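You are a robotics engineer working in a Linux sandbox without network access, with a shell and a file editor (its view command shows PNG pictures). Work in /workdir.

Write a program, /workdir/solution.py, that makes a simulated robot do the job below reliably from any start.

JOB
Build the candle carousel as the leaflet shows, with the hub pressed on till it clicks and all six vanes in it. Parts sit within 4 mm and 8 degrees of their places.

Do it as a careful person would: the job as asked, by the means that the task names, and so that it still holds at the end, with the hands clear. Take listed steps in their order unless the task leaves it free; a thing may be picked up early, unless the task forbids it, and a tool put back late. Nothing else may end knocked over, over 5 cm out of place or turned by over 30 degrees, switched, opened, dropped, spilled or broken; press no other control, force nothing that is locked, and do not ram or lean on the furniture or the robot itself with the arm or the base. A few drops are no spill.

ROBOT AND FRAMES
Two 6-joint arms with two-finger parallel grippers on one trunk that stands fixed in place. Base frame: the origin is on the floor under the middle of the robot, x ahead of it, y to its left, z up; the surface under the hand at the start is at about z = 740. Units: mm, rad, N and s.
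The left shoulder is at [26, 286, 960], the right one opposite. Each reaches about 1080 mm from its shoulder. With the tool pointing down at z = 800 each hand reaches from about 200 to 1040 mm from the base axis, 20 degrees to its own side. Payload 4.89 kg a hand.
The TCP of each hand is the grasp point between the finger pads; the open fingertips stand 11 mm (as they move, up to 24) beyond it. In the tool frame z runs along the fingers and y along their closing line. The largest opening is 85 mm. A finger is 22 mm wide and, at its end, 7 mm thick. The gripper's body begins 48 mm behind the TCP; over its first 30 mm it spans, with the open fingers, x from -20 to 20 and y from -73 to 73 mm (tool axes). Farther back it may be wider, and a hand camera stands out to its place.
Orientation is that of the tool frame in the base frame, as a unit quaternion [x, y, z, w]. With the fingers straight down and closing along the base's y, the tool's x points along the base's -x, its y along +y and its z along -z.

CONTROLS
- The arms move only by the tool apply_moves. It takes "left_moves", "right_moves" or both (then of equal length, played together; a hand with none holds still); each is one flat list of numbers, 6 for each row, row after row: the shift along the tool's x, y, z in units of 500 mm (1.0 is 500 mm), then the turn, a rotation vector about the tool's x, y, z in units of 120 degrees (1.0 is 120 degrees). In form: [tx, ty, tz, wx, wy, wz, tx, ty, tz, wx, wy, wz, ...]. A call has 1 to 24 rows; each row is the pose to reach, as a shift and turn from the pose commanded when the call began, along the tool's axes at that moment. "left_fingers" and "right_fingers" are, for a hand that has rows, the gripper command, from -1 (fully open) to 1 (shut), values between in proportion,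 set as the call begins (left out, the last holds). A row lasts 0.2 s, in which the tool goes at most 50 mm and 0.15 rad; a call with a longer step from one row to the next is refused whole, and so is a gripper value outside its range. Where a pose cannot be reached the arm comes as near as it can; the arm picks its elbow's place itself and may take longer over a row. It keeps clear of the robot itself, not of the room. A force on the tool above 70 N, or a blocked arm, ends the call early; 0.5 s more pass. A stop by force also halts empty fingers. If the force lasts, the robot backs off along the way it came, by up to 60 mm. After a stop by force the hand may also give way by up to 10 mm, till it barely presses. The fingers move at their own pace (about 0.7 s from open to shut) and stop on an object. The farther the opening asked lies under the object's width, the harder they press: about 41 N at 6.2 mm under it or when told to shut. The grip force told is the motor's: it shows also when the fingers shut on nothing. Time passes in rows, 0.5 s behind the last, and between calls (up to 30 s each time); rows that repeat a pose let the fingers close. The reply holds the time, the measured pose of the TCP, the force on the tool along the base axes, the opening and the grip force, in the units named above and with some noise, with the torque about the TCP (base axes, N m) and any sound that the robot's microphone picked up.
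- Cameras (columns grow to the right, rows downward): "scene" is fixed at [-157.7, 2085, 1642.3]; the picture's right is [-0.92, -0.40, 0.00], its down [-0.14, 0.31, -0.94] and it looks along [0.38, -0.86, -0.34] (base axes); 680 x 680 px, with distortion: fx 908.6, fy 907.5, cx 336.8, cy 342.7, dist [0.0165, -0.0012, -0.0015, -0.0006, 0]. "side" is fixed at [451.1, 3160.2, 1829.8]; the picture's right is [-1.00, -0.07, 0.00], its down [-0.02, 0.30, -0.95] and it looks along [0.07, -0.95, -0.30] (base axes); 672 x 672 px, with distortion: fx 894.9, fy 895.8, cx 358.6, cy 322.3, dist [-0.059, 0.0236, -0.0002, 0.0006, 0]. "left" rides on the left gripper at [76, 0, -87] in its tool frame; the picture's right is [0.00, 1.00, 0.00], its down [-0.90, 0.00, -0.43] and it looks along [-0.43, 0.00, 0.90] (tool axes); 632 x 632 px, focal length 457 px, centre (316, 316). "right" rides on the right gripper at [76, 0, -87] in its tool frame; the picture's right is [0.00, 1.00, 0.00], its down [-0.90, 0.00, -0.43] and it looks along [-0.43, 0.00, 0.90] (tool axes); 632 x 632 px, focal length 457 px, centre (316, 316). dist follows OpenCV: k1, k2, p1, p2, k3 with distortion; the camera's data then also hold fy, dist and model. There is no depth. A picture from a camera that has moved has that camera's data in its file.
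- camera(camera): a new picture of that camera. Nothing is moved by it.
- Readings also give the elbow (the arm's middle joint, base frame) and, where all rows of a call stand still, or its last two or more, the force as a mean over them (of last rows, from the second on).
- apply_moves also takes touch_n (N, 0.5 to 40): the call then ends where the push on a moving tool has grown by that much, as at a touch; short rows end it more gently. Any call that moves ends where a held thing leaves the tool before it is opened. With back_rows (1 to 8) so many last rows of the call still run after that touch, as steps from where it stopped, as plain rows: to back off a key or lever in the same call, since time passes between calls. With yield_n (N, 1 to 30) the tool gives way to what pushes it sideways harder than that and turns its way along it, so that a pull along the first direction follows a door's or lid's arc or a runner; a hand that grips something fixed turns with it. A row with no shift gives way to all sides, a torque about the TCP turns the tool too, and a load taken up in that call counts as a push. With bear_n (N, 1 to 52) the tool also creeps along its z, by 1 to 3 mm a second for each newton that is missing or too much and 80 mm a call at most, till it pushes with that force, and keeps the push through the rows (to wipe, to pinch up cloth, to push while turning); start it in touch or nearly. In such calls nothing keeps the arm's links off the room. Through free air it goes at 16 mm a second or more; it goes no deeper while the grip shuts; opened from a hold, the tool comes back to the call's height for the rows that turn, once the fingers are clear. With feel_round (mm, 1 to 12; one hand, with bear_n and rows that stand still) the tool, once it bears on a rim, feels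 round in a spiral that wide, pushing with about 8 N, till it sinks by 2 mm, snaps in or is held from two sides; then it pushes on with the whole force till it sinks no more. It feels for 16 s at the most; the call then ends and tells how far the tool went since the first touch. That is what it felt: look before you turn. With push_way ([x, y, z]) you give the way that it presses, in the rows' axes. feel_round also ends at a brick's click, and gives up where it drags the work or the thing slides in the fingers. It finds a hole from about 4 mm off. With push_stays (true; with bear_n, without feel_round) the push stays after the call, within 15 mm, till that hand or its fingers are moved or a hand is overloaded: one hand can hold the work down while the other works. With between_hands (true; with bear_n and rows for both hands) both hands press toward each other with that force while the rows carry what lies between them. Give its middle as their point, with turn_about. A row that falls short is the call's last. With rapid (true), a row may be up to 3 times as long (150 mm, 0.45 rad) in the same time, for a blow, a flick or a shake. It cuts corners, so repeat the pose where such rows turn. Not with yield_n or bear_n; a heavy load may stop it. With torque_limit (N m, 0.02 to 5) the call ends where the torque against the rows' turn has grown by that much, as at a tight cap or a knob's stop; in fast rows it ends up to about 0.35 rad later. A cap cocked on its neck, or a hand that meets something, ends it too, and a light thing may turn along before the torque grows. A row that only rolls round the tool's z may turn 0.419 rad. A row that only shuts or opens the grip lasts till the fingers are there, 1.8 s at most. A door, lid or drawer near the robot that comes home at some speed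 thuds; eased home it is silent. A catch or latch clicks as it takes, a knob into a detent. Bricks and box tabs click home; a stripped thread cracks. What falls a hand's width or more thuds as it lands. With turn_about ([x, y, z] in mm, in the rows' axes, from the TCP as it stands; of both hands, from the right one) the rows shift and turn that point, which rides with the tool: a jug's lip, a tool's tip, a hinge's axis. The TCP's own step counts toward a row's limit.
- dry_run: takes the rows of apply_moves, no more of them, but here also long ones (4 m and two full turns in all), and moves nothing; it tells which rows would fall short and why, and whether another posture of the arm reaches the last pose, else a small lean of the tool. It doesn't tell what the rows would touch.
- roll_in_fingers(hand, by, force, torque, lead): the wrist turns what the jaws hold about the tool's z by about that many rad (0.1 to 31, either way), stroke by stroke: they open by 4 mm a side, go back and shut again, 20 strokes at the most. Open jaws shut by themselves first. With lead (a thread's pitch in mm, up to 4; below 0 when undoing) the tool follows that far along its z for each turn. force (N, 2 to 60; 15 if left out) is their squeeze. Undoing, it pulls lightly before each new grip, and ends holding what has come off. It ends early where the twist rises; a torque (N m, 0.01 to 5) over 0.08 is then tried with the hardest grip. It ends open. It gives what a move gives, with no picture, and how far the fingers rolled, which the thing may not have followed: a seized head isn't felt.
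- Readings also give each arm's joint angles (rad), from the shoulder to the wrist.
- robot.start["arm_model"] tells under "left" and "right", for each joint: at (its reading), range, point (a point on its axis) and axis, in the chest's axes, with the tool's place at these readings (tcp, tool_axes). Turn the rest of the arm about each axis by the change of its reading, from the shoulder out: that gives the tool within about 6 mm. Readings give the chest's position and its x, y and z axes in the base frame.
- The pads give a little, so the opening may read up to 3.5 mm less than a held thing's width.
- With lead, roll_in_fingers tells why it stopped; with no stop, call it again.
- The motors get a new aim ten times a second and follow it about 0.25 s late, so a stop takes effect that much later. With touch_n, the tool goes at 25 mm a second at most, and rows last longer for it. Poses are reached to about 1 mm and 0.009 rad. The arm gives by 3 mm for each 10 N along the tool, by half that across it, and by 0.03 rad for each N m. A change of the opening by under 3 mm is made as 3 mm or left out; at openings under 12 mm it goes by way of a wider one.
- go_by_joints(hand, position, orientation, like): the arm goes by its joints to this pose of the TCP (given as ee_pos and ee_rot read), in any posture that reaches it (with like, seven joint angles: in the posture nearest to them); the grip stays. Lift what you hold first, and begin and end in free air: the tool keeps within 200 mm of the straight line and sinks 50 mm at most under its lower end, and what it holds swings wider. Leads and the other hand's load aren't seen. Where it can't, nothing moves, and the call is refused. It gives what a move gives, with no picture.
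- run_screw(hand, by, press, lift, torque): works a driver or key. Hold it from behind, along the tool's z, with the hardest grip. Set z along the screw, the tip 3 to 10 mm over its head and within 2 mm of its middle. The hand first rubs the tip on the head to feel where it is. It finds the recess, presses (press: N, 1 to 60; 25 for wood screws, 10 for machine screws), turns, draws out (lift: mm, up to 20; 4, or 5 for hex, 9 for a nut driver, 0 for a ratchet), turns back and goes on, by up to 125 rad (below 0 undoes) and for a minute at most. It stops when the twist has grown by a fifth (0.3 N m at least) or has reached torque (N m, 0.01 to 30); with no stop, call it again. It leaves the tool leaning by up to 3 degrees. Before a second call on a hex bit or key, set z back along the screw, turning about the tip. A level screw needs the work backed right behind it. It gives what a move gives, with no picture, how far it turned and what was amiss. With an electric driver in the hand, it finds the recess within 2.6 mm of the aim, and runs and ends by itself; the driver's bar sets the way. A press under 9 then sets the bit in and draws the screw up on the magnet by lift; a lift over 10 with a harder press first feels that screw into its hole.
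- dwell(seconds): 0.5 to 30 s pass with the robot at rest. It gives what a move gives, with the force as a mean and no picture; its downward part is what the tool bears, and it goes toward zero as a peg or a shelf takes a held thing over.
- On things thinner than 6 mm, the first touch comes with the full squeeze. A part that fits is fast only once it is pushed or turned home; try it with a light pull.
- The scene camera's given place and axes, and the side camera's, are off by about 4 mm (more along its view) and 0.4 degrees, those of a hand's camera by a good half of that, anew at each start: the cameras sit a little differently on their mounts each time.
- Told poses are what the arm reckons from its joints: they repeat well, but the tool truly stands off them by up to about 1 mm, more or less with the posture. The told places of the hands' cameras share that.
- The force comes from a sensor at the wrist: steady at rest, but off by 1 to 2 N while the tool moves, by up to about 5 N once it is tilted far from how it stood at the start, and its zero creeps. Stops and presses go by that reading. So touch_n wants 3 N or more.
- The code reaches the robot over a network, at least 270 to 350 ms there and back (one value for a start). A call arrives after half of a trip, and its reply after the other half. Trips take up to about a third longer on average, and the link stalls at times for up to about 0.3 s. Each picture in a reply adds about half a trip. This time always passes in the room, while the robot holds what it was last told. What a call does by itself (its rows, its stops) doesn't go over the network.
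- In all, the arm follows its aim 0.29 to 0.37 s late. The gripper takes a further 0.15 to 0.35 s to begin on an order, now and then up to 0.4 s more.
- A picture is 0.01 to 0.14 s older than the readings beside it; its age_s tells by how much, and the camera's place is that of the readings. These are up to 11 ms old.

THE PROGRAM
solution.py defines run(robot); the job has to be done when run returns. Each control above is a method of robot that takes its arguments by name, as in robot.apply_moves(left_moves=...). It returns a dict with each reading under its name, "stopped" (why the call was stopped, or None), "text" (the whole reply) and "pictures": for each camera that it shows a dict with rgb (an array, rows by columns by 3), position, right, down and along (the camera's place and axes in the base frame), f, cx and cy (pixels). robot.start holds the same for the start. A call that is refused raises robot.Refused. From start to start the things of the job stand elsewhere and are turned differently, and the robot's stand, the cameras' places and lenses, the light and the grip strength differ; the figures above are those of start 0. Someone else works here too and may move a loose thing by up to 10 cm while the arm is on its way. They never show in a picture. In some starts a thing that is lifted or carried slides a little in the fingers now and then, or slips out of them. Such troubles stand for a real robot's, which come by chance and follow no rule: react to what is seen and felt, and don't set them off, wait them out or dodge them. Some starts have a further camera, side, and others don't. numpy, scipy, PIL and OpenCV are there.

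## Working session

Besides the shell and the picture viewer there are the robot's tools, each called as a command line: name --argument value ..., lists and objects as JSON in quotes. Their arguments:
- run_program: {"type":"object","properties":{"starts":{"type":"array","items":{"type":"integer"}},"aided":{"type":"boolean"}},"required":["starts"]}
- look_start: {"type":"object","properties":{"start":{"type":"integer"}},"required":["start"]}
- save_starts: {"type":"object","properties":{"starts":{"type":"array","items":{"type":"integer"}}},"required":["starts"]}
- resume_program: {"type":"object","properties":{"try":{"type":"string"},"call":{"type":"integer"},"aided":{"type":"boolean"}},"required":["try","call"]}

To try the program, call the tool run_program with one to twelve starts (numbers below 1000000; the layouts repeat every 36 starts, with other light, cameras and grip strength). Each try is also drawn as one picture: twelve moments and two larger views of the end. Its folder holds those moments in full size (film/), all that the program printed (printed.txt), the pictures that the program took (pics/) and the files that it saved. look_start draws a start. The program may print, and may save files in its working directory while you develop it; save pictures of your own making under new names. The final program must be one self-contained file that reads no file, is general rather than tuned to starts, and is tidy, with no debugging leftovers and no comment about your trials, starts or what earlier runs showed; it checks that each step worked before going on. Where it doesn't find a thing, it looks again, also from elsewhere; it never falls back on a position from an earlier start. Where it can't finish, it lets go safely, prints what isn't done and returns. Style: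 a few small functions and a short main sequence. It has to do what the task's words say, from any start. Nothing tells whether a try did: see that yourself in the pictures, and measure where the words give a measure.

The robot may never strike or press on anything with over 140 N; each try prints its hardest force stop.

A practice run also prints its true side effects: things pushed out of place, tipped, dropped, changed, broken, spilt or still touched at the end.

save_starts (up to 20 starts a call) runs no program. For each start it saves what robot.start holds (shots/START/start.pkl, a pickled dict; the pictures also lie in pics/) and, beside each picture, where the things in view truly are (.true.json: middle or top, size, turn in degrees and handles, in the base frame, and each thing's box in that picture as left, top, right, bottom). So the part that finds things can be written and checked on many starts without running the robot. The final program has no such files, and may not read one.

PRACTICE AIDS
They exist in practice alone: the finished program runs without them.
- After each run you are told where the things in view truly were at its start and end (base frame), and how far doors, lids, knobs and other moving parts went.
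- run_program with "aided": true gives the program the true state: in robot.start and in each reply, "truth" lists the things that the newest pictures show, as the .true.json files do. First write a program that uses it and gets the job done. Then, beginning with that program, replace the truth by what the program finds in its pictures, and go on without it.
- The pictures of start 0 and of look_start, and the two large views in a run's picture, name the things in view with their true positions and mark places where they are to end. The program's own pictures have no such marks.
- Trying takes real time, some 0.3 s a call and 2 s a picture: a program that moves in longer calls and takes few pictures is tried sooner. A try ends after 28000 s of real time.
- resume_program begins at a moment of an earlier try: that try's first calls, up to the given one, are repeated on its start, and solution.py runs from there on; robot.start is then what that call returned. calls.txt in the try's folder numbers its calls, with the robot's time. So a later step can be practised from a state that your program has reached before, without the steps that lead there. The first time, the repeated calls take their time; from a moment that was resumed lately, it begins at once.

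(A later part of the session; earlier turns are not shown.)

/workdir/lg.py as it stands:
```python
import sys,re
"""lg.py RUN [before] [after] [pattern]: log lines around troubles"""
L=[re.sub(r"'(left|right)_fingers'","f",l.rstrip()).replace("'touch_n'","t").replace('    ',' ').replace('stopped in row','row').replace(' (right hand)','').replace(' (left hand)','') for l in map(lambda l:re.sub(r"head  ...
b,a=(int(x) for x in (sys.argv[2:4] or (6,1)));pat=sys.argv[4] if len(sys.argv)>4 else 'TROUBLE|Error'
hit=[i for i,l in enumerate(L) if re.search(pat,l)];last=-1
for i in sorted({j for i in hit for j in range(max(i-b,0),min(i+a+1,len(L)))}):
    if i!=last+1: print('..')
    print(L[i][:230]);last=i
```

```bash
cd /workdir && cat src/c_vision.py src/d_search.py
```

```text
# ---------------------------------------------------------------- seeing

class Thing:
    """Something on the table as last seen. It rides along with its holder: another thing, or a hand."""

    def __init__(self, kind, at, shape=None):
        self.kind, self.shape, self.holder, self.local, self.done = kind, shape or SHAPES[kind], None, at, False

    @property
    def at(self):
        return self.holder.at @ self.local if self.holder else self.local

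    @at.setter
    def at(self, at):
        self.local = inv(self.holder.at) @ at if self.holder else at

    @property
    def centre(self):
        return apply(self.at, self.shape.centre)

    @property
    def points(self):
        return apply(self.at, self.shape.points)

    def distance(self, points):
        return self.shape.distance(apply(inv(self.at), points))

    def pass_to(self, holder):
        at, self.holder = self.at, holder
        self.at = at


class View:
    """A picture of a hand's camera."""

    def __init__(self, picture, hand):
        self.hand, self.rgb, self.gap = hand, picture["rgb"], round(hand.gap)
        self.told = pose(picture["position"], np.c_[picture["right"], picture["down"], picture["along"]])
        self.focal, self.middle = picture["f"], np.array([picture["cx"], picture["cy"]]) - 0.5
        mix = np.float32([[0.33, 0.33, 0.33], [0.9, -0.9, 0], [0.3, 0.3, -0.6]])
        self.channels = cv2.GaussianBlur(cv2.transform(self.rgb.astype(np.float32), mix), (0, 0), 0.7)
        self.labels = label_colours(self.rgb)
        self.labels[self.silhouette(Thing("fingers", self.told @ inv(MOUNT), gripper(self.gap)))] = UNKNOWN

    @property
    def camera(self):
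        return self.told @ self.hand.mount_error

    @property
    def matrix(self):
        lens = np.array([[self.focal, 0, self.middle[0]], [0, self.focal, self.middle[1]], [0, 0, 1]])
        return lens @ inv(self.camera)[:3]

    def project(self, points):
        matrix = self.matrix
        scaled = points @ matrix[:, :3].T + matrix[:, 3]
        return scaled[..., :2] / np.maximum(scaled[..., 2:], 1)

    def silhouette(self, thing):
        mask = np.zeros(self.rgb.shape[:2], np.uint8)
        for solid in thing.shape.solids:
            corners = apply(thing.at, solid.corners)
            if apply(inv(self.camera), corners)[:, 2].min() > 1:
                cv2.fillConvexPoly(mask, cv2.convexHull(self.project(corners).round().astype(np.int32)), 1)
        return cv2.dilate(mask, np.ones((5, 5))) > 0

    def label_at(self, points):
        pixels = self.project(points).round().astype(int)
        inside = ((pixels > 3) & (pixels < np.array(self.labels.shape[::-1]) - 4)).all(1)
        return np.where(inside, self.labels[pixels[:, 1] * inside, pixels[:, 0] * inside], UNKNOWN)

    def sees(self, points, things, itself=None):
        """Which of the points are in the picture and hidden neither by the fingers nor by the things."""
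        seen, eye = self.label_at(points) != UNKNOWN, self.camera[:3, 3]
        for thing in things:
            i, back = np.flatnonzero(seen), inv(thing.at)
            seen[i] = ~hidden(thing.shape, apply(back, eye), apply(back, points[i]), thing is itself)
        return seen


def label_colours(rgb):
    """The number of the nearest colour for each pixel, after balancing the picture on the green of the table."""
    red, green, blue = np.log(cv2.pyrDown(rgb).reshape(-1, 3).T + np.float32(4))
    tones = np.c_[red - green, blue - green, (red + green + blue) / 3]
    table = tones[(abs(red + blue - 2 * green + 0.38) < 0.15) & (abs(red - blue - 0.05) < 0.25) & (green > 4)]
    tones -= np.median(np.vstack([table[::10], np.tile([-0.14, -0.22, 4.75], (50, 1))]), axis=0)
    weights = np.float32([1, 1, 0.13])
    shades = np.vstack(list(SHADES.values()), dtype=np.float32) * weights
    nearest = np.argmax((tones * weights) @ shades.T - (shades ** 2).sum(1) / 2, axis=1)
    labels = np.repeat(np.arange(UNKNOWN, dtype=np.uint8), [len(each) for each in SHADES.values()])[nearest]
    return cv2.resize(labels.reshape((len(rgb) + 1) // 2, -1), rgb.shape[1::-1], interpolation=cv2.INTER_NEAREST)


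def passes(rays, centre, radius):
    """Which rays from the origin come within the radius of the centre."""
    t = np.clip(rays @ centre / (rays * rays).sum(1), 0, 1)
    return norm(rays * t[:, None] - centre, axis=1) < radius


def hidden(shape, eye, points, own):
    """Which points the shape hides from the eye; its own points count as hidden only from well inside it."""
    rays, result = points - eye, np.zeros(len(points), bool)
    if not passes(rays, shape.centre - eye, shape.radius + 1).any():
        return result
    for planes, _, centre, radius in shape.solids:
        i = np.flatnonzero(passes(rays, centre - eye, radius + 1) & ~result)
        height = planes[:, :3] @ eye + planes[:, 3] + (0.2 if own else -0.3)
        rate = rays[i] @ planes[:, :3].T + 1e-9
        t = -height / rate
        result[i] = np.where(rate < 0, t, 0).max(1) < np.minimum(np.where(rate > 0, t, 1).min(1), 0.995)
    return result


def outline(thing, view, others, most=260):
    """Points and directions, in the thing's frame, of its visible creases and silhouette."""
    edges = thing.shape.edges
    toward = unit(apply(inv(thing.at), view.camera[:3, 3]) - edges[:, :3])
    first, second = (edges[:, 6:9] * toward).sum(1), (edges[:, 9:] * toward).sum(1)
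    crease = (edges[:, 6:9] * edges[:, 9:]).sum(1) < 0.5
    edges = edges[(first * second < 0) | (crease & (first > 0))][:3 * most]
    edges = edges[view.sees(apply(thing.at, edges[:, :3]), others + [thing], thing)][:most]
    return edges[:, :3], edges[:, 3:6]


def edge_peaks(view, pixels, normals, reach, count=4):
    """Offsets and strengths of the clearest edges that cross each normal within reach."""
    steps = np.arange(-reach - 1.5, reach + 1.6, 0.5)
    along = normals[:, ::-1] * [1, -1]
    profile = 0
    for side in (-1.5, 0, 1.5):
        grid = ((pixels + side * along)[:, None] + normals[:, None] * steps[:, None]).astype(np.float32)
        profile = profile + cv2.remap(view.channels, grid, None, cv2.INTER_CUBIC, borderMode=cv2.BORDER_REPLICATE) / 3
    slope = norm(profile[:, 4:] - profile[:, :-4], axis=2)
    before, peak, after = slope[:, :-2], slope[:, 1:-1], slope[:, 2:]
    offsets = steps[3:-3] + 0.25 * (before - after) / np.minimum(before - 2 * peak + after, -1e-6)
    contrast = peak / (profile[:, 3:-3, 0] + 30)
    strong = np.clip(3 * peak / (cv2.dilate(peak, np.ones((1, 15))) + 1e-6) - 1, 0, 1)
    strength = np.where((peak > before) & (peak >= after), strong * contrast ** 2 / (contrast ** 2 + 0.07 ** 2), 0)
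    best = np.argsort(-strength, axis=1)[:, :count]
    return np.clip(np.take_along_axis(offsets, best, 1), -reach, reach), np.take_along_axis(strength, best, 1)


def measure(thing, view, edges, frame, reach):
    """Edge peaks beside the outline, and how it moves with a twist of the thing in the frame or of the camera."""
    points = apply(thing.at, edges[0])
    pixels, camera = view.project(points), view.camera
    along = unit(view.project(points + 0.1 * edges[1] @ thing.at[:3, :3].T) - pixels)
    normals = along[:, ::-1] * [1, -1]
    local = apply(inv(camera), points)
    pull = np.c_[normals, -(normals * local[:, :2]).sum(1) / local[:, 2]] * view.focal / local[:, 2:]
    inside = pull @ camera[:3, :3].T @ frame[:3, :3]
    by_thing = np.c_[inside, np.cross(apply(inv(frame), points), inside)]
    return (*edge_peaks(view, pixels, normals, reach), by_thing, -np.c_[pull, np.cross(local, pull)])


def solve(offsets, strengths, jacobian, spread, done, reach, noise=1.5):
    """The step that best lays an outline on the edge peaks; `done` was already stepped away from the prior."""
    def kernel(steps, width):
        return strengths * np.exp(-0.5 * ((offsets - (steps @ jacobian.T)[..., None]) / width) ** 2)

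    information = jacobian.T @ jacobian / len(jacobian) / (reach / 2.5) ** 2 + np.diag(spread ** -2.0)
    steps = random.multivariate_normal(np.zeros(len(spread)), inv(information), 300 if reach > 5 else 1)
    steps[0] = 0
    steps = steps[np.argsort(-kernel(steps, max(reach / 6, 1)).max(2).sum(1))[:5]]
    for width in np.geomspace(max(reach / 4, 1.2), 0.7, 8):
        weights = kernel(steps, width)
        weights /= weights.sum(2, keepdims=True) + 0.15
        scale = (noise * width / 0.7) ** -2
        steps = np.array([np.linalg.solve(scale * (jacobian.T * w.sum(1)) @ jacobian + np.diag(spread ** -2.0),
                                          scale * jacobian.T @ (w * offsets).sum(1) - done / spread ** 2)
                          for w in weights])
    merits = kernel(steps, 0.9).max(2).sum(1) - 2 * (((steps + done) / spread) ** 2).sum(1)
    best = np.argmax(merits)
    return steps[best], kernel(steps[best], 0.9).max(1)


def fit(thing, views, others, spread, frame=None, reach=12):
    """Moves the thing onto its edges, within the spread (mm and degrees, in the frame). Returns the share matched."""
    spread, done, matched = np.r_[spread[:3], np.radians(spread[3:])], np.zeros(6), np.zeros(1)
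    frame = pose(thing.centre) if frame is None else frame
    for reach in (reach, 4, 3):
        outlines = [(view, outline(thing, view, others)) for view in views]
        data = [measure(thing, view, edges, frame, reach) for view, edges in outlines if len(edges[0]) > 8]
        if not data:
            return 0.0
        offsets, strengths, jacobian, _ = map(np.vstack, zip(*data))
        step, matched = solve(offsets, strengths, jacobian, spread, done, reach)
        thing.at, done = frame @ twist(step) @ inv(frame) @ thing.at, done + step
    return matched.mean()


def colour_share(thing, views, others, unseen=np.zeros(2)):
    """The share of the thing's visible skin that has its colours in the pictures; `unseen` counts in with it.

    Wood may be over-exposed, so white partly counts for it.
    """
    skin = thing.shape.skin[:240]
    points, normals, hits = apply(thing.at, skin[:, :3]), skin[:, 3:6] @ thing.at[:3, :3].T, [unseen]
    for view in views:
        i = np.flatnonzero((unit(view.camera[:3, 3] - points) * normals).sum(1) > 0.4)
        i = i[view.sees(points[i], others + [thing], thing)]
        shown, own = view.label_at(points[i]), skin[i, 6]
        hits.append((shown == own) + 0.6 * (shown == WHITE) * (own == WOOD))
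    return np.concatenate(hits).mean()


def calibrate(hands, things, views):
    """Finds how each camera sits on its hand, together with the places of flat things that several views show."""
    spread = np.r_[np.tile([2.5, 2.5, 2.5, 0.005, 0.005, 0.005], len(hands)), np.tile([5, 5, 0.1], len(things))]
    done = np.zeros(len(spread))
    for reach in (14, 10, 6, 4, 3):
        data = []
        for (k, thing), view in itertools.product(enumerate(things), views):
            edges = outline(thing, view, [other for other in things if other is not thing], 120)
            if len(edges[0]) > 8:
                offsets, strengths, by_thing, by_camera = measure(thing, view, edges, pose(thing.centre), reach)
                jacobian = np.zeros((len(offsets), len(spread)))
                jacobian[:, 6 * hands.index(view.hand) + np.arange(6)] = by_camera
                jacobian[:, 6 * len(hands) + 3 * k + np.arange(3)] = by_thing[:, [0, 1, 5]]
                data.append((offsets, strengths, jacobian))
        step, matched = solve(*map(np.vstack, zip(*data)), spread, done, reach)
        for hand, change in zip(hands, step[:6 * len(hands)].reshape(-1, 6)):
            hand.mount_error = hand.mount_error @ twist(change)
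        for thing, (x, y, yaw) in zip(things, step[6 * len(hands):].reshape(-1, 3)):
            thing.at = pose(thing.centre) @ twist([x, y, 0, 0, 0, yaw]) @ pose(-thing.centre) @ thing.at
        done += step
    return matched.mean()


# ---------------------------------------------------------------- searching

CELL, STENCIL_TOP, SURE = 4.0, 100, 0.3
WHOLE_TABLE, FAR_SIDE = ((340, -700), (1130, 720)), ((850, -400), (1150, 400))
# How many there are, the least match that counts as seen, the turn after which one looks the same, the roll and
# pitch in which it can rest if it is not upright, and the heights over the table at which it can rest.
Kind = collections.namedtuple("Kind", "count least period rests floors", defaults=[(), (0,)])
LYING = [(0, 90)]
KINDS = {
    "leaflet": Kind(1, 0.1, 360), "base": Kind(1, 0.18, 90), "rack": Kind(1, 0.18, 180), "tray": Kind(1, 0.18, 180),
    "yoke": Kind(1, 0.22, 90), "turntable": Kind(1, 0.4, 120, [(0, 25), (0, 110)], (0, 8)),
    "block": Kind(1, 0.4, 90), "hub": Kind(1, 0.4, 60), "candle": Kind(4, 0.4, 1, LYING),
    "post": Kind(4, 0.28, 1, LYING), "snowman": Kind(1, 0.28, 1, LYING), "tree": Kind(2, 0.28, 1, LYING),
    "vane": Kind(6, 0.4, 360, [(-81, -5), (92, -6), (-44, 8), (0, 7), (124, 0), (163, 0)], (0, 11)),
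}
LOOK_ALIKES = {"base": around(8, 0)[:2], "turntable": around(18, 0)[:6], "hub": around(18, 0)[:3],
               "vane": [np.eye(4), shift(z=12) @ turn("x", 180)],
               "rack": [shift(y=y) for y in range(-21, 22, 7)],
               "tray": [shift(y=y) @ at for y in range(-21, 22, 7) for at in around(2, 0)]}
HIGH_FLOORS = (12, 25, 38, 51)
SLOTS = {"candle": ("rack", [shift(z=6) @ at for at in RACK_SLOTS]),
         "post": ("rack", [shift(z=8) @ at for at in RACK_SLOTS]),
         "vane": ("tray", [shift(z=22) @ at @ turn("x", -3) for at in TRAY_SLOTS])}
# What each part goes into, its seats there, and how far it sinks from the first possible touch.
SEATS = {
    "turntable": ("base", [shift(z=16)], 20),
    "snowman": ("turntable", [shift(z=28.5) @ at for at in POCKETS], 6),
    "tree": ("turntable", [shift(z=28.5) @ at for at in POCKETS], 6),
    "candle": ("base", [shift(z=29.7) @ at for at in CUPS], 14.3),
    "post": ("base", [shift(z=14) @ at for at in POST_HOLES], 14),
    "yoke": ("base", [shift(z=143) @ turn("z", 45)], 45),
    "hub": ("turntable", [shift(z=158)], 16),
    "vane": ("hub", [at @ shift(0.5, 0, 18) for at in SOCKETS], 14),
}


def stances(kind):
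    """The poses in which a thing of this kind can rest on the floor z = 0, its centre over the origin."""
    shape = SHAPES[kind]
    for roll, pitch in [(0, 0)] * (kind != "vane") + list(KINDS[kind].rests):
        at = turn("y", pitch) @ turn("x", roll)
        at = shift(*-apply(at, shape.centre)[:2], -apply(at, shape.corners)[:, 2].min()) @ at
        span = 40 if kind == "leaflet" else 360 if roll or pitch else KINDS[kind].period
        yield at, np.arange(-span / 2, span / 2, min(15, 450 / shape.radius))


def stencil(shape, at):
    """Points on a resting shape that vote for their colour, and points around it that vote against it."""
    points = np.c_[apply(at, shape.points), shape.colours][shape.skin[:, 3:6] @ at[2, :3] > -0.3]
    low = points[points[:, 2] < STENCIL_TOP]
    beside = mixed(np.vstack([low[:400] + [x, y, 0, 0] for x, y in circle(9, 12)]))
    on, off = low[:90], beside[cKDTree(points[:, :2]).query(beside[:, :2])[0] > 5][:60]
    votes = np.vstack([on, off])
    return votes[:, :3], votes[:, 3].astype(int), np.repeat([1 / len(on), -1 / len(off)], [len(on), len(off)])


def unexplained(view, things):
    """The view's colours, unknown wherever they belong to one of the things."""
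    labels = view.labels.copy()
    for thing in things:
        own = np.isin(np.arange(UNKNOWN + 1), thing.shape.colours) | (thing.kind == "leaflet")
        labels[view.silhouette(thing) & own[labels]] = UNKNOWN
    return labels


def colour_volume(views, things, corner, size, colours):
    """For each colour and each cell of a box, the share of the views that show this colour there."""
    volume, known = np.zeros((len(colours), *size), np.float32), np.full(size, 0.4, np.float32)
    for view in views:
        labels, matrix = unexplained(view, things), view.matrix @ pose(corner, CELL * np.eye(3))
        layers = np.dstack([cv2.warpPerspective(
            labels, np.c_[matrix[:, 1], matrix[:, 0], matrix[:, 3] + z * matrix[:, 2]], (size[1], size[0]),
            flags=cv2.INTER_NEAREST | cv2.WARP_INVERSE_MAP, borderValue=UNKNOWN) for z in range(size[2])])
        known += layers != UNKNOWN
        volume += layers == colours[:, None, None, None]
    return volume / known


def guesses(kind, views, things, area, floors):
    """Likely poses of a thing of this kind, with its centre in the area (two corners); the likeliest first."""
    shape, found = SHAPES[kind], []
    rests = [(shift(z=floor) @ at, yaws) for at, yaws in stances(kind) for floor in floors]
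    border, colours = int(shape.radius / CELL) + 5, np.unique(shape.colours)
    corner = np.r_[np.array(area[0]) - border * CELL, TABLE]
    height = min(max(apply(at, shape.corners)[:, 2].max() for at, _ in rests), STENCIL_TOP)
    size = np.r_[np.subtract(area[1], area[0]) / CELL + 2 * border, height / CELL + 2].astype(int)
    volume = colour_volume(views, things, corner, size, colours)
    for at, yaws in rests:
        points, own, weights = stencil(shape, at)
        own = np.searchsorted(colours, own)
        main = np.bincount(own).argmax()
        layer = cv2.blur(volume[main, :, :, int(np.median(points[own == main, 2]) / CELL)], (3, 3))
        near = cv2.dilate(layer, np.ones((3, 3)), iterations=1 + int(norm(points[own == main, :2].mean(0)) / CELL))
        cells = np.argwhere(near[border:-border, border:-border] > 0.15) + border
        steps = np.array([apply(turn("z", yaw), points) / CELL for yaw in yaws]).round().astype(int)
        offsets = ((own * size[0] + steps[..., 0]) * size[1] + steps[..., 1]) * size[2] + steps[..., 2]
        starts = cells @ [size[1] * size[2], size[2]]
        scores = np.array([volume.ravel()[starts[:, None] + each] @ weights for each in offsets])
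        for _ in range(3 * scores.any()):
            i, j = np.unravel_index(scores.argmax(), scores.shape)
            found.append((scores[i, j], pose(corner + np.r_[cells[j], 0] * CELL) @ turn("z", yaws[i]) @ at))
            scores[np.ix_(abs((yaws - yaws[i] + 180) % 360 - 180) < 50, norm(cells - cells[j], axis=1) < 8)] = 0
    return [at for score, at in sorted(found, key=lambda each: -each[0]) if score > 0.15]


def best_views(thing, views, count=5):
    points = apply(thing.at, thing.shape.points[:40])
    return sorted(views, key=lambda view: -(view.label_at(points) != UNKNOWN).mean()
                  / norm(view.camera[:3, 3] - thing.centre))[:count]


def put_on_table(thing):
    """Sets a thing that is about on the table exactly on it, and upright if it is nearly so."""
    at = thing.at
    if angle(at[:3, 2], UP) < 3:
        at = pose(thing.centre) @ turn("z", heading(at[:, 0])) @ pose(-thing.shape.centre)
    height = apply(at, thing.shape.corners)[:, 2].min() - TABLE
    if abs(height) < 2.5:
        thing.at = shift(z=-height) @ at


def settle(thing, views, others, spread, frame=None, reach=12):
    """Fits the thing to the views and notes how well edges and colours then agree.

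    Colour counts less in a single close view, where the hand casts its shadow.
    """
    views = best_views(thing, views)
    if not thing.holder:
        put_on_table(thing)
    edges = fit(thing, views, others, spread, frame, reach)
    thing.match = edges * colour_share(thing, views, others) ** (1 if len(views) > 1 else 0.5)
    return thing.match


def refit(thing, poses, views, others, spread, frame=None):
    """Fits the thing from each of the poses and keeps the best fit. Returns its match."""
    fits = []
    for thing.at in poses:
        fits.append((settle(thing, views, others, spread, frame, max(12, 2.4 * spread[0])), thing.at))
    thing.match, thing.at = max(fits, key=lambda each: each[0], default=(0, thing.at))
    return thing.match


def search(kind, views, things, area, floors):
    """The best fitting thing of this kind that isn't among the things yet, or None."""
    thing = Thing(kind, np.eye(4))
    slack, lean = max(5, thing.shape.radius / 14), 6 if KINDS[kind].rests else 0.2
    refit(thing, guesses(kind, views, things, area, floors)[:6], views, things, (slack, slack, lean, lean, lean, 8))
    if thing.match and kind in LOOK_ALIKES:
        twins = [Thing(kind, thing.at @ at) for at in LOOK_ALIKES[kind]]
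        sunk = [sum((other.distance(twin.points[:300]) < -2).sum() for other in things) for twin in twins]
        poses = [twin.at for twin, count in zip(twins, sunk) if count < min(sunk) + 4]
        refit(thing, poses, views, things, (3, 3, lean, lean, lean, 10))
    put_on_table(thing)
    return thing if thing.match >= KINDS[kind].least else None


def of_kind(things, *kinds):
    return [thing for thing in things if thing.kind in kinds]


def lacking(kind, things):
    return KINDS[kind].count - len(of_kind(things, kind))


def riders(holder, things):
    """The things in or on the holder, and those on them."""
    return [rider for thing in things if thing.holder is holder for rider in [thing] + riders(thing, things)]


def fill_slots(kind, name, slots, views, things):
    """Adds the parts of this kind that show in the free slots of the named holder."""
    for holder, slot in itertools.product(of_kind(things, name), slots):
        thing = Thing(kind, holder.at @ slot)
        poses = [thing.at @ at for at in LOOK_ALIKES[kind]] if kind in ("turntable", "hub") else [thing.at]
        free = lacking(kind, things) and all(offset(thing.at, other.at) > 10 for other in things)
        if free and refit(thing, poses, views, things, (1, 1, 0.5, 1.5, 1.5, 2 * len(poses))) >= KINDS[kind].least:
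            thing.pass_to(holder)
            things.append(thing)


def take_stock(kinds, views, things, area=WHOLE_TABLE):
    """Adds to the things what is still missing of these kinds and shows in the views."""
    for kind in kinds:
        for name, slots, *_ in (table[kind] for table in (SLOTS, SEATS) if kind in table):
            fill_slots(kind, name, slots, views, things)
        for floors in [KINDS[kind].floors] + [HIGH_FLOORS] * (kind in SEATS):
            while lacking(kind, things) and (thing := search(kind, views, things, area, floors)):
                things.append(thing)


def follow_spin(turntable, views, things, most=180):
    """Turns the turntable, which spins freely, to where the things on it show in the views."""
    skin = np.vstack([np.c_[apply(inv(turntable.at), thing.points[:100]), thing.shape.colours[:100]]
                      for thing in [turntable] + riders(turntable, things)])
    poses = [turntable.at @ turn("z", yaw) for yaw in np.linspace(-most, most, 181)]
    hits = [sum((view.label_at(apply(at, skin[:, :3])) == skin[:, 3]).sum() for view in views) for at in poses]
    turntable.at = poses[np.argmax(hits)]


def is_there(thing, views, things):
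    """Whether a thing still shows where it was. A part that was put in counts as there while it is hidden."""
    others = [other for other in things if other is not thing]
    if thing.kind == "turntable" and thing.done and riders(thing, things):
        follow_spin(thing, views, things)
    if thing.done:
        return colour_share(thing, best_views(thing, views), others, np.ones(20)) > 0.35
    return thing.kind == "leaflet" or settle(thing, views, others, (3, 3, 0.7, 1, 1, 4)) > SURE
```

```bash
cd /workdir; ls runs | tail -30; cat wrap.py; cat dev_solution.py; cat scan.py
```

```text
021_start101
021_start102
021_start103
021_start104
021_start105
021_start106
021_start107
021_start108
021_start109
021_start110
021_start127
022_start118
022_start128
022_start129
022_start130
022_start131
022_start132
022_start133
022_start134
022_start135
022_start136
022_start137
022_start138
023_start100
024_start135
025_start133
026_start135
027_start133
028_start135
029_start133
"""Development wrapper: logs, overlays, checkpoints."""
import os,sys,pickle,time,glob,json,traceback
G={}
exec(open('/workdir/dev.py').read(),G)
np=G['np'];show=G['show'];inv=G['inv'];untwist=G['untwist']
S=dict(calls=0,clock=0,n=0,bench=None,drawn=[])
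OPT=json.load(open('/workdir/opt.json')) if os.path.exists('/workdir/opt.json') else {}
F=open('log.txt','w') if os.path.basename(os.getcwd())!='workdir' else sys.stdout
def log(*a): print(f"[{S['calls']} {S['clock']:.0f}s]",*a,file=F,flush=True)
def fmt(v,n=1): return '('+' '.join(f'{x:.{n}f}' for x in v)+')'
class Proxy:
    def __init__(s,r): s.r=r;s.start=r.start;s.Refused=r.Refused
    def __getattr__(s,name):
        f=getattr(s.r,name)
        def call(**k):
            r=f(**k);S['calls']+=1;S['clock']=r.get('clock',S['clock'])
            if name!='camera':
                sides=[x for x in ('left','right') if x+'_moves' in k]
                o={a:(round(b,2) if isinstance(b,float) else b) for a,b in k.items() if not a.endswith('moves') and a!='push_way'}
                extra=[l for l in r['text'].split('\n') if not l.startswith(('left_','right_','clock','chest','time','stops so far','head pan')) and 'joints allow' not in l]
                log('  ',name if name!='apply_moves' else 'mv',''.join(x[0] for x in sides),len(k[sides[0]+'_moves'])//6 if sides else '',o or '',*[fmt(r[x+'_ee_pos'])+' F'+fmt(r[x+'_force'])+f" gap {r[x+'_finger_gap']}" for x in sides[:1]],'STOP' if r['stopped'] else '',' | '.join(extra).replace('the force on the tool changed by as much as was asked; the commanded pose now lies on the row\'s line, as far along as the tool got','touch')[:400])
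            return r
        return call
def hook(name,before=None,after=None):
    f=G[name]
    def g(*a,**k):
        x=before(*a,**k) if before else None
        r=f(*a,**k)
        if after: after(r,x,*a,**k)
        return r
    G[name]=g
def settled(r,old,thing,views,others,spread,frame=None,reach=12):
    if len(views)>2 or S.get('quiet'): return
    fr=G['pose'](thing.centre) if frame is None else frame
    d=untwist(inv(fr)@thing.at@inv(old)@fr)*[1,1,1,57.3,57.3,57.3]
    S['n']+=1
    log(f"  fit#{S['n']}",thing.kind,f'{thing.match:.2f}','' if r else 'LOW','d',fmt(d),'at',fmt(show(thing.at)))
    if OPT.get('draw',1):
        try: G['cv2'].imwrite(f"fit{S['n']:03d}.jpg",G['draw'](views[0],[thing],1.0,others=others+[thing],box=(0,0,632,632))[:,:,::-1])
        except Exception as e: log('draw',e)
_co=G['check_on']
def check_on(b,t,view,spread,frame=None):
    old=t.at.copy();S['quiet']=1
    try: _co(b,t,view,spread,frame)
    finally: S['quiet']=0;settled(t.match>G['SURE'],old,t,[view],b.around(view.hand,t),spread,frame)
G['check_on']=check_on
_ml=G['measure_load']
def measure_load(b,view):
    p=view.hand.load;old=p.at.copy();S['quiet']=1;t0=time.process_time()
    try: _ml(b,view)
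    finally:
        S['quiet']=0;o=b.around(view.hand,p);keep=p.at.copy()
        p.match=G['fit'](p,[view],o,(.01,.01,.01,.01,.01,.01),reach=3)*G['colour_share'](p,[view],o)**.5;p.at=keep
        settled(p.match>.3,old,p,[view],o,None,view.hand.at@G['shift'](z=14))
G['measure_load']=measure_load
def dump(b):
    T=b.things;ix=lambda h:None if h is None else T.index(h) if h in T else h.side if hasattr(h,'side') else None
    return dict(things=[(t.kind,t.local if ix(t.holder) is not None else t.at,ix(t.holder),t.done) for t in T],mounts=[h.mount_error for h in b.hands],clicked=b.clicked)
def restore(b,d):
    b.things[:]=[G['Thing'](k,l) for k,l,h,done in d['things']]
    for t,(k,l,h,done) in zip(b.things,d['things']): t.holder=None if h is None else b.things[h];t.done=done
    for h,m in zip(b.hands,d['mounts']): h.mount_error=m
    b.clicked=d.get('clicked',any(t.kind=='hub' and t.done for t in b.things))
def checkpoint(b,kinds,*a):
    S['bench']=b;log('== install',kinds);pickle.dump(dump(b),open(f"state{S['calls']+S.get('base',0)}.pkl",'wb'))
    if kinds[0]==OPT.get('stop'): raise SystemExit
hook('install',checkpoint)
def planned(r,t0,part,*a):
    gn=lambda g:f"w{g.width} {fmt(show(g.tool),0)}"
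    log('plan',part.kind,fmt(show(part.at)),f'{time.process_time()-t0:.1f}s',*([f"{x.hand.side} {gn(x.grip)} cost {x.cost:.1f};" for x in r[:2]] if r else ['NONE']))
hook('plan_direct',lambda *a:time.process_time(),planned);hook('plan_hand_over',lambda *a:time.process_time(),planned)
def bearings(r,x,b,*a,**k): log('found',len(b.things),'done',sum(t.done for t in b.things),[(t.kind,fmt(show(t.at),0),round(float(t.match),2)) for t in b.things if x and not any(t is u for u in x)],[k for k in G['KINDS'] if len(G['of_kind'](b.things,k))<G['KINDS'][k].count],*[fmt(untwist(h.mount_error)*[1,1,1,1e3,1e3,1e3]) for h in b.hands])
hook('look_around',lambda b,*a,**k:list(b.things),bearings)
def surveyed(views,x,b,v):
    pickle.dump((dump(b),[(u.hand.side,dict(rgb=u.rgb,position=u.told[:3,3],right=u.told[:3,0],down=u.told[:3,1],along=u.told[:3,2],f=u.focal,cx=u.middle[0]+.5,cy=u.middle[1]+.5),u.gap) for u in views]),open(f"survey{S['calls']+S.get('base',0)}.pkl",'wb'))
hook('survey',None,surveyed)
hook('slide_out',lambda b,p,r,w:log('== slide',p.kind,fmt(show(p.at)),r.hand.side,'spot',fmt(G['seat'](r.place)[:3,3]),'way',fmt(w)))
hook('turn_hub',lambda b,v,r,d:log('== turn',d,r.hand.side))
_play=G['Bench'].play
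DROPS=[tuple(d) for d in OPT.get('drops',{}).get(os.getcwd().split('start')[-1],[])];PICKS={}
def picked(r,x,b,part,reach):
    PICKS[part.kind]=PICKS.get(part.kind,0)+1
    S['drop']=next((d for d in DROPS if d[:2]==(part.kind,PICKS[part.kind])),None)
hook('pick_up',None,picked)
def play(b,paths,*a,**k):
    if S.get('drop') and len(paths)==1 and next(iter(paths)).load:
        (h,p),=paths.items();n=min(S.pop('drop')[2],len(p)-1)
        if n: _play(b,{h:p[:n]},*a,**k)
        log('== TEST DROP',h.load.kind,fmt(show(h.load.at)))
        _play(b,{h:[h.at]},gap=h.gap+5);_play(b,{h:[h.at]},gap=0)
        paths={h:p[n:]}
    r=_play(b,paths,*a,**k)
    if len(paths)==1 and not r:
        (h,p),=paths.items();log('     err',fmt((h.at-p[-1])[:3,3],2),fmt(untwist(h.at@inv(p[-1]))[3:]*57.3,2))
    return r
G['Bench'].play=play
_T=G['Trouble'].__init__
def trouble(s,*a):
    Exception.__init__(s,*a);log('TROUBLE',*a);S['troubles']=S.get('troubles',0)+1
    if S['troubles']>OPT.get('troubles',99): print('TROUBLE',*a);raise SystemExit
G['Trouble'].__init__=trouble
def run(robot):
    t0=time.time()
    if isinstance(OPT.get('resume'),dict): OPT['resume']=OPT['resume'].get(os.getcwd().split('start')[-1])
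    if OPT.get('resume'):
        robot.start=robot.dwell(seconds=0.5)
        S['base']=int(OPT['resume'].split('state')[1][:-4])+1
        la=G['look_around'];G['look_around']=lambda b,v,**k:la(b,v,**k) if v else restore(b,pickle.load(open(OPT['resume'],'rb')))
    try: G['run'](Proxy(robot))
    except SystemExit: pass
    except G['Trouble'] as e: print('TROUBLE',e)
    except Exception: log(traceback.format_exc());print(traceback.format_exc()[-600:])
    b=S['bench']
    if b: print('done',sum(t.done for t in b.things),'real',round(time.time()-t0))
import sys; sys.path.insert(0,'/workdir')
from wrap import run
"""scan.py NNN: near misses in a batch"""
import sys,re,glob,collections,numpy as np
N=collections.defaultdict(collections.Counter);E=collections.defaultdict(list)
for f in sorted(glob.glob(f'/workdir/runs/{sys.argv[1]}_*/log.txt')):
    L=open(f).read();s=f.split('start')[1].split('/')[0];o=[]
    for blk in L.split('== install')[1:]:
        k=re.findall(r'plan (\w+) .*cost',blk)
        if not k: continue
        k=k[-1];b=blk.split('TROUBLE')[0].split('bear_n')[0]
        n=len(re.findall(r'STOP.*touch',b))
        F=re.findall(rf'fit#(\d+) {k} (\S+) \w* d \((.*?)\) at \((.*?)\)',b)
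        tries=max(1,(len(F)-1)//4) if len(F)>3 else 0
        if 'TROUBLE' not in blk and len(F)>3:
            N[k][tries]+=1;E[k].append(float(F[-1][3].split()[2]))
            if tries>2: o.append(f'{k}x{tries}#{F[0][0]}')
    for m in re.finditer(r'fit#(\d+) (\w+) (\S+) (\w*) d \((.*?)\)',L):
        d=np.array(list(map(float,m[5].split())))
        if float(m[3])<.38 or np.abs(d[:3]).max()>5 or np.abs(d[3:5]).max()>9: o.append(f'#{m[1]}{m[2][:4]}{m[3]}'+(f'(d{np.abs(d[:3]).max():.0f},{np.abs(d[3:5]).max():.0f})' if np.abs(d[:5]).max()>5 else ''))
    for m in re.finditer(r'\[(\d+) .*F\((.*?)\)(.*)',L):
        if np.linalg.norm(list(map(float,m[2].split())))>14 and 'bear' not in m[0]: o.append(f'F@{m[1]}({m[2]})')
        elif re.search(r'heard: (?!snap)|short|reach|blocked',m[3]): o.append(f'@{m[1]}'+m[3].split('gap')[1][5:50])
    print(s,*o)
for k in N: print(k,sorted(N[k].items()),np.percentile(E[k],[0,50,100]))
```

```bash
cd /workdir && grep -h "Trying again" runs/01[6-9]*/printed.txt runs/02[0-2]*/printed.txt 2>/dev/null | sort | uniq -c | sort -rn | head -50; awk 'length > 120 {print FILENAME": "FNR": "length}' src/*.py
```

```text
     31 Trying again: no way was found to fetch a vane
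     14 Trying again: the tree slipped out of the fingers
     12 Trying again: the post sticks in its slot
     10 Trying again: no way was found to fetch a tree
      9 Trying again: the tree has to be moved into the open first
      8 Trying again: the vane slipped out of the fingers
      8 Trying again: the fingers did not shut on the vane
      8 Trying again: the candle sticks in its slot
      6 Trying again: the vane sticks in its slot
      6 Trying again: row 8 steps farther than a row can; nothing moved
      5 Trying again: the yoke slipped out of the fingers
      5 Trying again: the vane has to be moved into the open first
      5 Trying again: the post slipped out of the fingers
      5 Trying again: the hub slipped out of the fingers
      5 Trying again: the fingers did not shut on the tree
      5 Trying again: the candle slipped out of the fingers
      5 Trying again: row 6 steps farther than a row can; nothing moved
      4 Trying again: the vane is not where it was
      4 Trying again: the vane did not go into its place
      4 Trying again: the turntable slipped out of the fingers
      3 Trying again: the snowman slipped out of the fingers
      3 Trying again: the snowman has to be moved into the open first
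      2 Trying again: the right hand did not arrive (None)
      2 Trying again: the fingers did not shut on the yoke
      1 Trying again: the vane does not show in the fingers
      1 Trying again: the turntable does not show in the fingers
      1 Trying again: the snowman does not show in the fingers
      1 Trying again: the post has to be moved into the open first
      1 Trying again: the candle has to be moved into the open first
      1 Trying again: the base is not where it was
      1 Trying again: row 4 steps farther than a row can; nothing moved
      1 Trying again: no way was found to fetch a candle
src/b_shapes.py: 168: 121
src/b_shapes.py: 189: 126
src/e_robot.py: 57: 122
src/e_robot.py: 95: 128
src/f_plan.py: 37: 123
src/f_plan.py: 67: 125
src/f_plan.py: 187: 133
src/f_plan.py: 194: 125
src/f_plan.py: 195: 126
src/g_work.py: 37: 121
```

```bash
cd /workdir && for r in 018 019 020 022; do echo "== $r"; for d in runs/${r}_*; do echo "$(basename $d | cut -d_ -f2): $(sed 's/Trying again: //' $d/printed.txt | uniq -c | sed 's/^ *//' | tr '\n' ';' | cut -c1-330)"; done; done
```

```text
== 018
start12: 1 the vane sticks in its slot;7 no way was found to fetch a vane;1 Not in place: vane;1 done 19 real 4244;
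start41: 2 the candle sticks in its slot;2 the post sticks in its slot;1 The carousel is built.;1 done 20 real 4262;
start42: 1 the yoke slipped out of the fingers;7 no way was found to fetch a vane;1 Not in place: vane;1 done 19 real 3978;
start43: 1 the post sticks in its slot;1 The carousel is built.;1 done 20 real 3746;
start44: 2 the candle sticks in its slot;2 the post sticks in its slot;1 the yoke slipped out of the fingers;3 the vane sticks in its slot;1 The carousel is built.;1 done 20 real 5285;
start45: 1 the candle sticks in its slot;1 The carousel is built.;1 done 20 real 3723;
start47: 1 the vane has to be moved into the open first;1 The carousel is built.;1 done 20 real 3834;
start49: 1 the post sticks in its slot;1 The carousel is built.;1 done 20 real 4058;
start50: 1 the post sticks in its slot;1 The carousel is built.;1 done 20 real 3905;
start51: 2 the post sticks in its slot;1 the vane sticks in its slot;1 The carousel is built.;1 done 20 real 4045;
start52: 2 the post sticks in its slot;1 the fingers did not shut on the yoke;1 The carousel is built.;1 done 20 real 3665;
start53: 3 the candle sticks in its slot;1 the post sticks in its slot;1 The carousel is built.;1 done 20 real 4597;
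== 019
start37: 1 The carousel is built.;1 done 20 real 3574;
start38: 1 The carousel is built.;1 done 20 real 3252;
start39: 1 The carousel is built.;1 done 20 real 4076;
start40: 1 The carousel is built.;1 done 20 real 3702;
start48: 1 the vane has to be moved into the open first;1 The carousel is built.;1 done 20 real 3871;
start54: 1 The carousel is built.;1 done 20 real 3431;
start55: 1 the vane does not show in the fingers;1 the vane slipped out of the fingers;1 the vane sticks in its slot;1 the vane did not go into its place;1 row 4 steps farther than a row can; nothing moved;5 row 6 steps farther than a row can; nothing moved;1 Not in place: vane, vane;1 done 18 real 3530;
start57: 1 the vane did not go into its place;1 The carousel is built.;1 done 20 real 3736;
start58: 1 the tree slipped out of the fingers;1 The carousel is built.;1 done 20 real 3839;
start59: 1 the vane did not go into its place;6 row 8 steps farther than a row can; nothing moved;1 Not in place: vane, vane;1 done 18 real 3080;
start72: 1 The carousel is built.;1 done 20 real 3538;
start78: 1 the vane has to be moved into the open first;1 The carousel is built.;1 done 20 real 3539;
== 020
start60: 1 The carousel is built.;1 done 20 real 3207;
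start61: 1 The carousel is built.;1 done 20 real 3267;
start62: 1 the hub slipped out of the fingers;1 the vane slipped out of the fingers;1 The carousel is built.;1 done 20 real 3555;
start63: 1 The carousel is built.;1 done 20 real 3554;
start64: 1 the fingers did not shut on the yoke;1 The carousel is built.;1 done 20 real 3337;
start65: 1 The carousel is built.;1 done 20 real 3007;
start66: 7 the fingers did not shut on the vane;1 Not in place: vane, vane, vane, vane;1 done 16 real 3486;
start67: 1 The carousel is built.;1 done 20 real 3106;
start68: 1 The carousel is built.;1 done 20 real 3643;
start69: 1 The carousel is built.;1 done 20 real 3088;
start71: 1 The carousel is built.;1 done 20 real 3633;
start91: 1 the turntable does not show in the fingers;1 the turntable slipped out of the fingers;1 the tree slipped out of the fingers;5 the fingers did not shut on the tree;1 TROUBLE the fingers did not shut on the tree;1 done 3 real 1862;
== 022
start118: 1 The carousel is built.;1 done 20 real 3379;
start128: 1 The carousel is built.;1 done 20 real 3374;
start129: 1 the tree slipped out of the fingers;1 the tree has to be moved into the open first;1 /workdir/wrap.py:29: UserWarning: Gimbal lock detected. Setting third angle to zero since it is not possible to uniquely determine all angles.;1   if after: after(r,x,*a,**k);1 the tree has to be moved into the open first;1 The carousel is bui
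start130: 2 the tree slipped out of the fingers;1 the tree has to be moved into the open first;1 /workdir/wrap.py:29: UserWarning: Gimbal lock detected. Setting third angle to zero since it is not possible to uniquely determine all angles.;1   if after: after(r,x,*a,**k);1 the tree has to be moved into the open first;1 the candle slipped 
start131: 1 the vane slipped out of the fingers;1 The carousel is built.;1 done 20 real 2962;
start132: 2 the vane slipped out of the fingers;1 The carousel is built.;1 done 20 real 3454;
start133: 1 the vane slipped out of the fingers;9 no way was found to fetch a vane;1 Not in place: vane;1 done 19 real 4064;
start134: 1 the tree slipped out of the fingers;1 the vane slipped out of the fingers;1 The carousel is built.;1 done 20 real 3362;
start135: 1 the vane slipped out of the fingers;8 no way was found to fetch a vane;1 Not in place: vane;1 done 19 real 4165;
start136: 1 The carousel is built.;1 done 20 real 3346;
start137: 1 the hub slipped out of the fingers;1 The carousel is built.;1 done 20 real 3309;
start138: 1 the vane has to be moved into the open first;1 The carousel is built.;1 done 20 real 3823;
```

```bash
cd /workdir && python3 lg.py 029_start133 0 12 "== slide" | cut -c1-220; cat runs/029_start133/printed.txt; ls runs/029_start133 | head -30
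```

```text
..
[0 0s] == slide vane (600.4 21.3 753.4 161.9 0.2 32.8) left spot (668.7 63.1 741.0) way (0.0 80.0 0.0)
[1 878s] mv l 18 {f: -0.13} (675.7 68.4 826.2) F(0.1 2.4 0.9) gap 48.1
[1 878s]   err (-1.14 0.54 0.17) (-0.15 -0.09 0.19)
[2 882s] mv l 13 {t: 5} (677.0 68.1 765.8) F(0.5 2.4 1.3) gap 48.1
[2 882s]   err (0.16 0.24 -0.23) (-0.08 -0.18 0.30)
[3 884s] mv l 1 {f: 1.0} (678.6 69.8 775.4) F(-3.2 8.1 24.7) gap 16.0
[3 884s]   err (1.60 1.70 9.60) (-0.20 -0.06 0.08)
[4 886s] mv l 17 {t: 8} (678.4 69.9 780.6) F(-4.3 1.3 14.3) gap 10.8 STOP row 3: touch
[5 889s] mv l 1 {f: -0.13} (678.7 70.1 780.4) F(0.5 2.5 0.8) gap 48.1
[5 889s]   err (0.30 0.20 -0.20) (-0.03 0.10 -0.01)
[6 890s] mv l 2  (679.1 69.9 835.3) F(0.4 2.4 0.6) gap 48.1
[6 890s]   err (0.40 -0.20 -5.10) (0.59 -0.06 0.16)
[6 890s] TROUBLE the vane had to be slid into the open first
..
[25 916s] == slide vane (606.0 25.3 752.7 -127.2 -7.2 27.2) left spot (666.0 61.5 741.3) way (0.0 80.0 0.0)
[26 952s] mv r 19  (420.6 -560.8 1101.3) F(0.4 -0.1 -0.1) gap 84.7
[26 952s]   err (0.60 -0.80 1.30) (0.11 0.11 0.34)
[27 959s] mv l 24 {f: 0.29} (671.8 66.0 826.1) F(0.5 3.1 0.4) gap 30.0
[28 960s] mv l 2 {f: 0.29} (673.9 66.2 826.3) F(0.1 2.4 0.6) gap 30.0
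[28 960s]   err (-0.26 -0.05 -0.00) (0.11 -0.18 -0.16)
[29 964s] mv l 12 {t: 5} (674.3 66.2 766.4) F(0.3 2.6 0.7) gap 30.0
[29 964s]   err (0.14 -0.05 0.10) (-0.39 -0.00 0.29)
[30 966s] mv l 1 {f: 1.0} (674.2 67.5 766.9) F(-2.1 6.5 1.5) gap 2.5
[30 966s]   err (-0.10 1.30 0.50) (0.20 0.44 -0.80)
[31 970s] mv l 17 {t: 8} (673.6 145.8 768.3) F(0.3 2.1 0.2) gap 2.5
[31 970s]   err (-0.60 -1.70 -0.60) (-0.15 -0.21 0.73)
[32 972s] mv l 1 {f: 0.29} (673.6 145.7 768.3) F(0.1 1.9 0.5) gap 30.0
Trying again: the vane had to be slid into the open first
Trying again: the vane had to be slid into the open first
The carousel is built.
done 20 real 1062
calls.txt
film
film.png
fit001.jpg
fit002.jpg
fit003.jpg
fit004.jpg
fit005.jpg
fit006.jpg
fit007.jpg
fit008.jpg
fit009.jpg
fit010.jpg
fit011.jpg
fit012.jpg
fit013.jpg
fit014.jpg
fit015.jpg
fit016.jpg
log.txt
pics
printed.txt
solution.py
state424.pkl
state449.pkl
state476.pkl
state485.pkl
survey449.pkl
survey476.pkl
survey533.pkl
```

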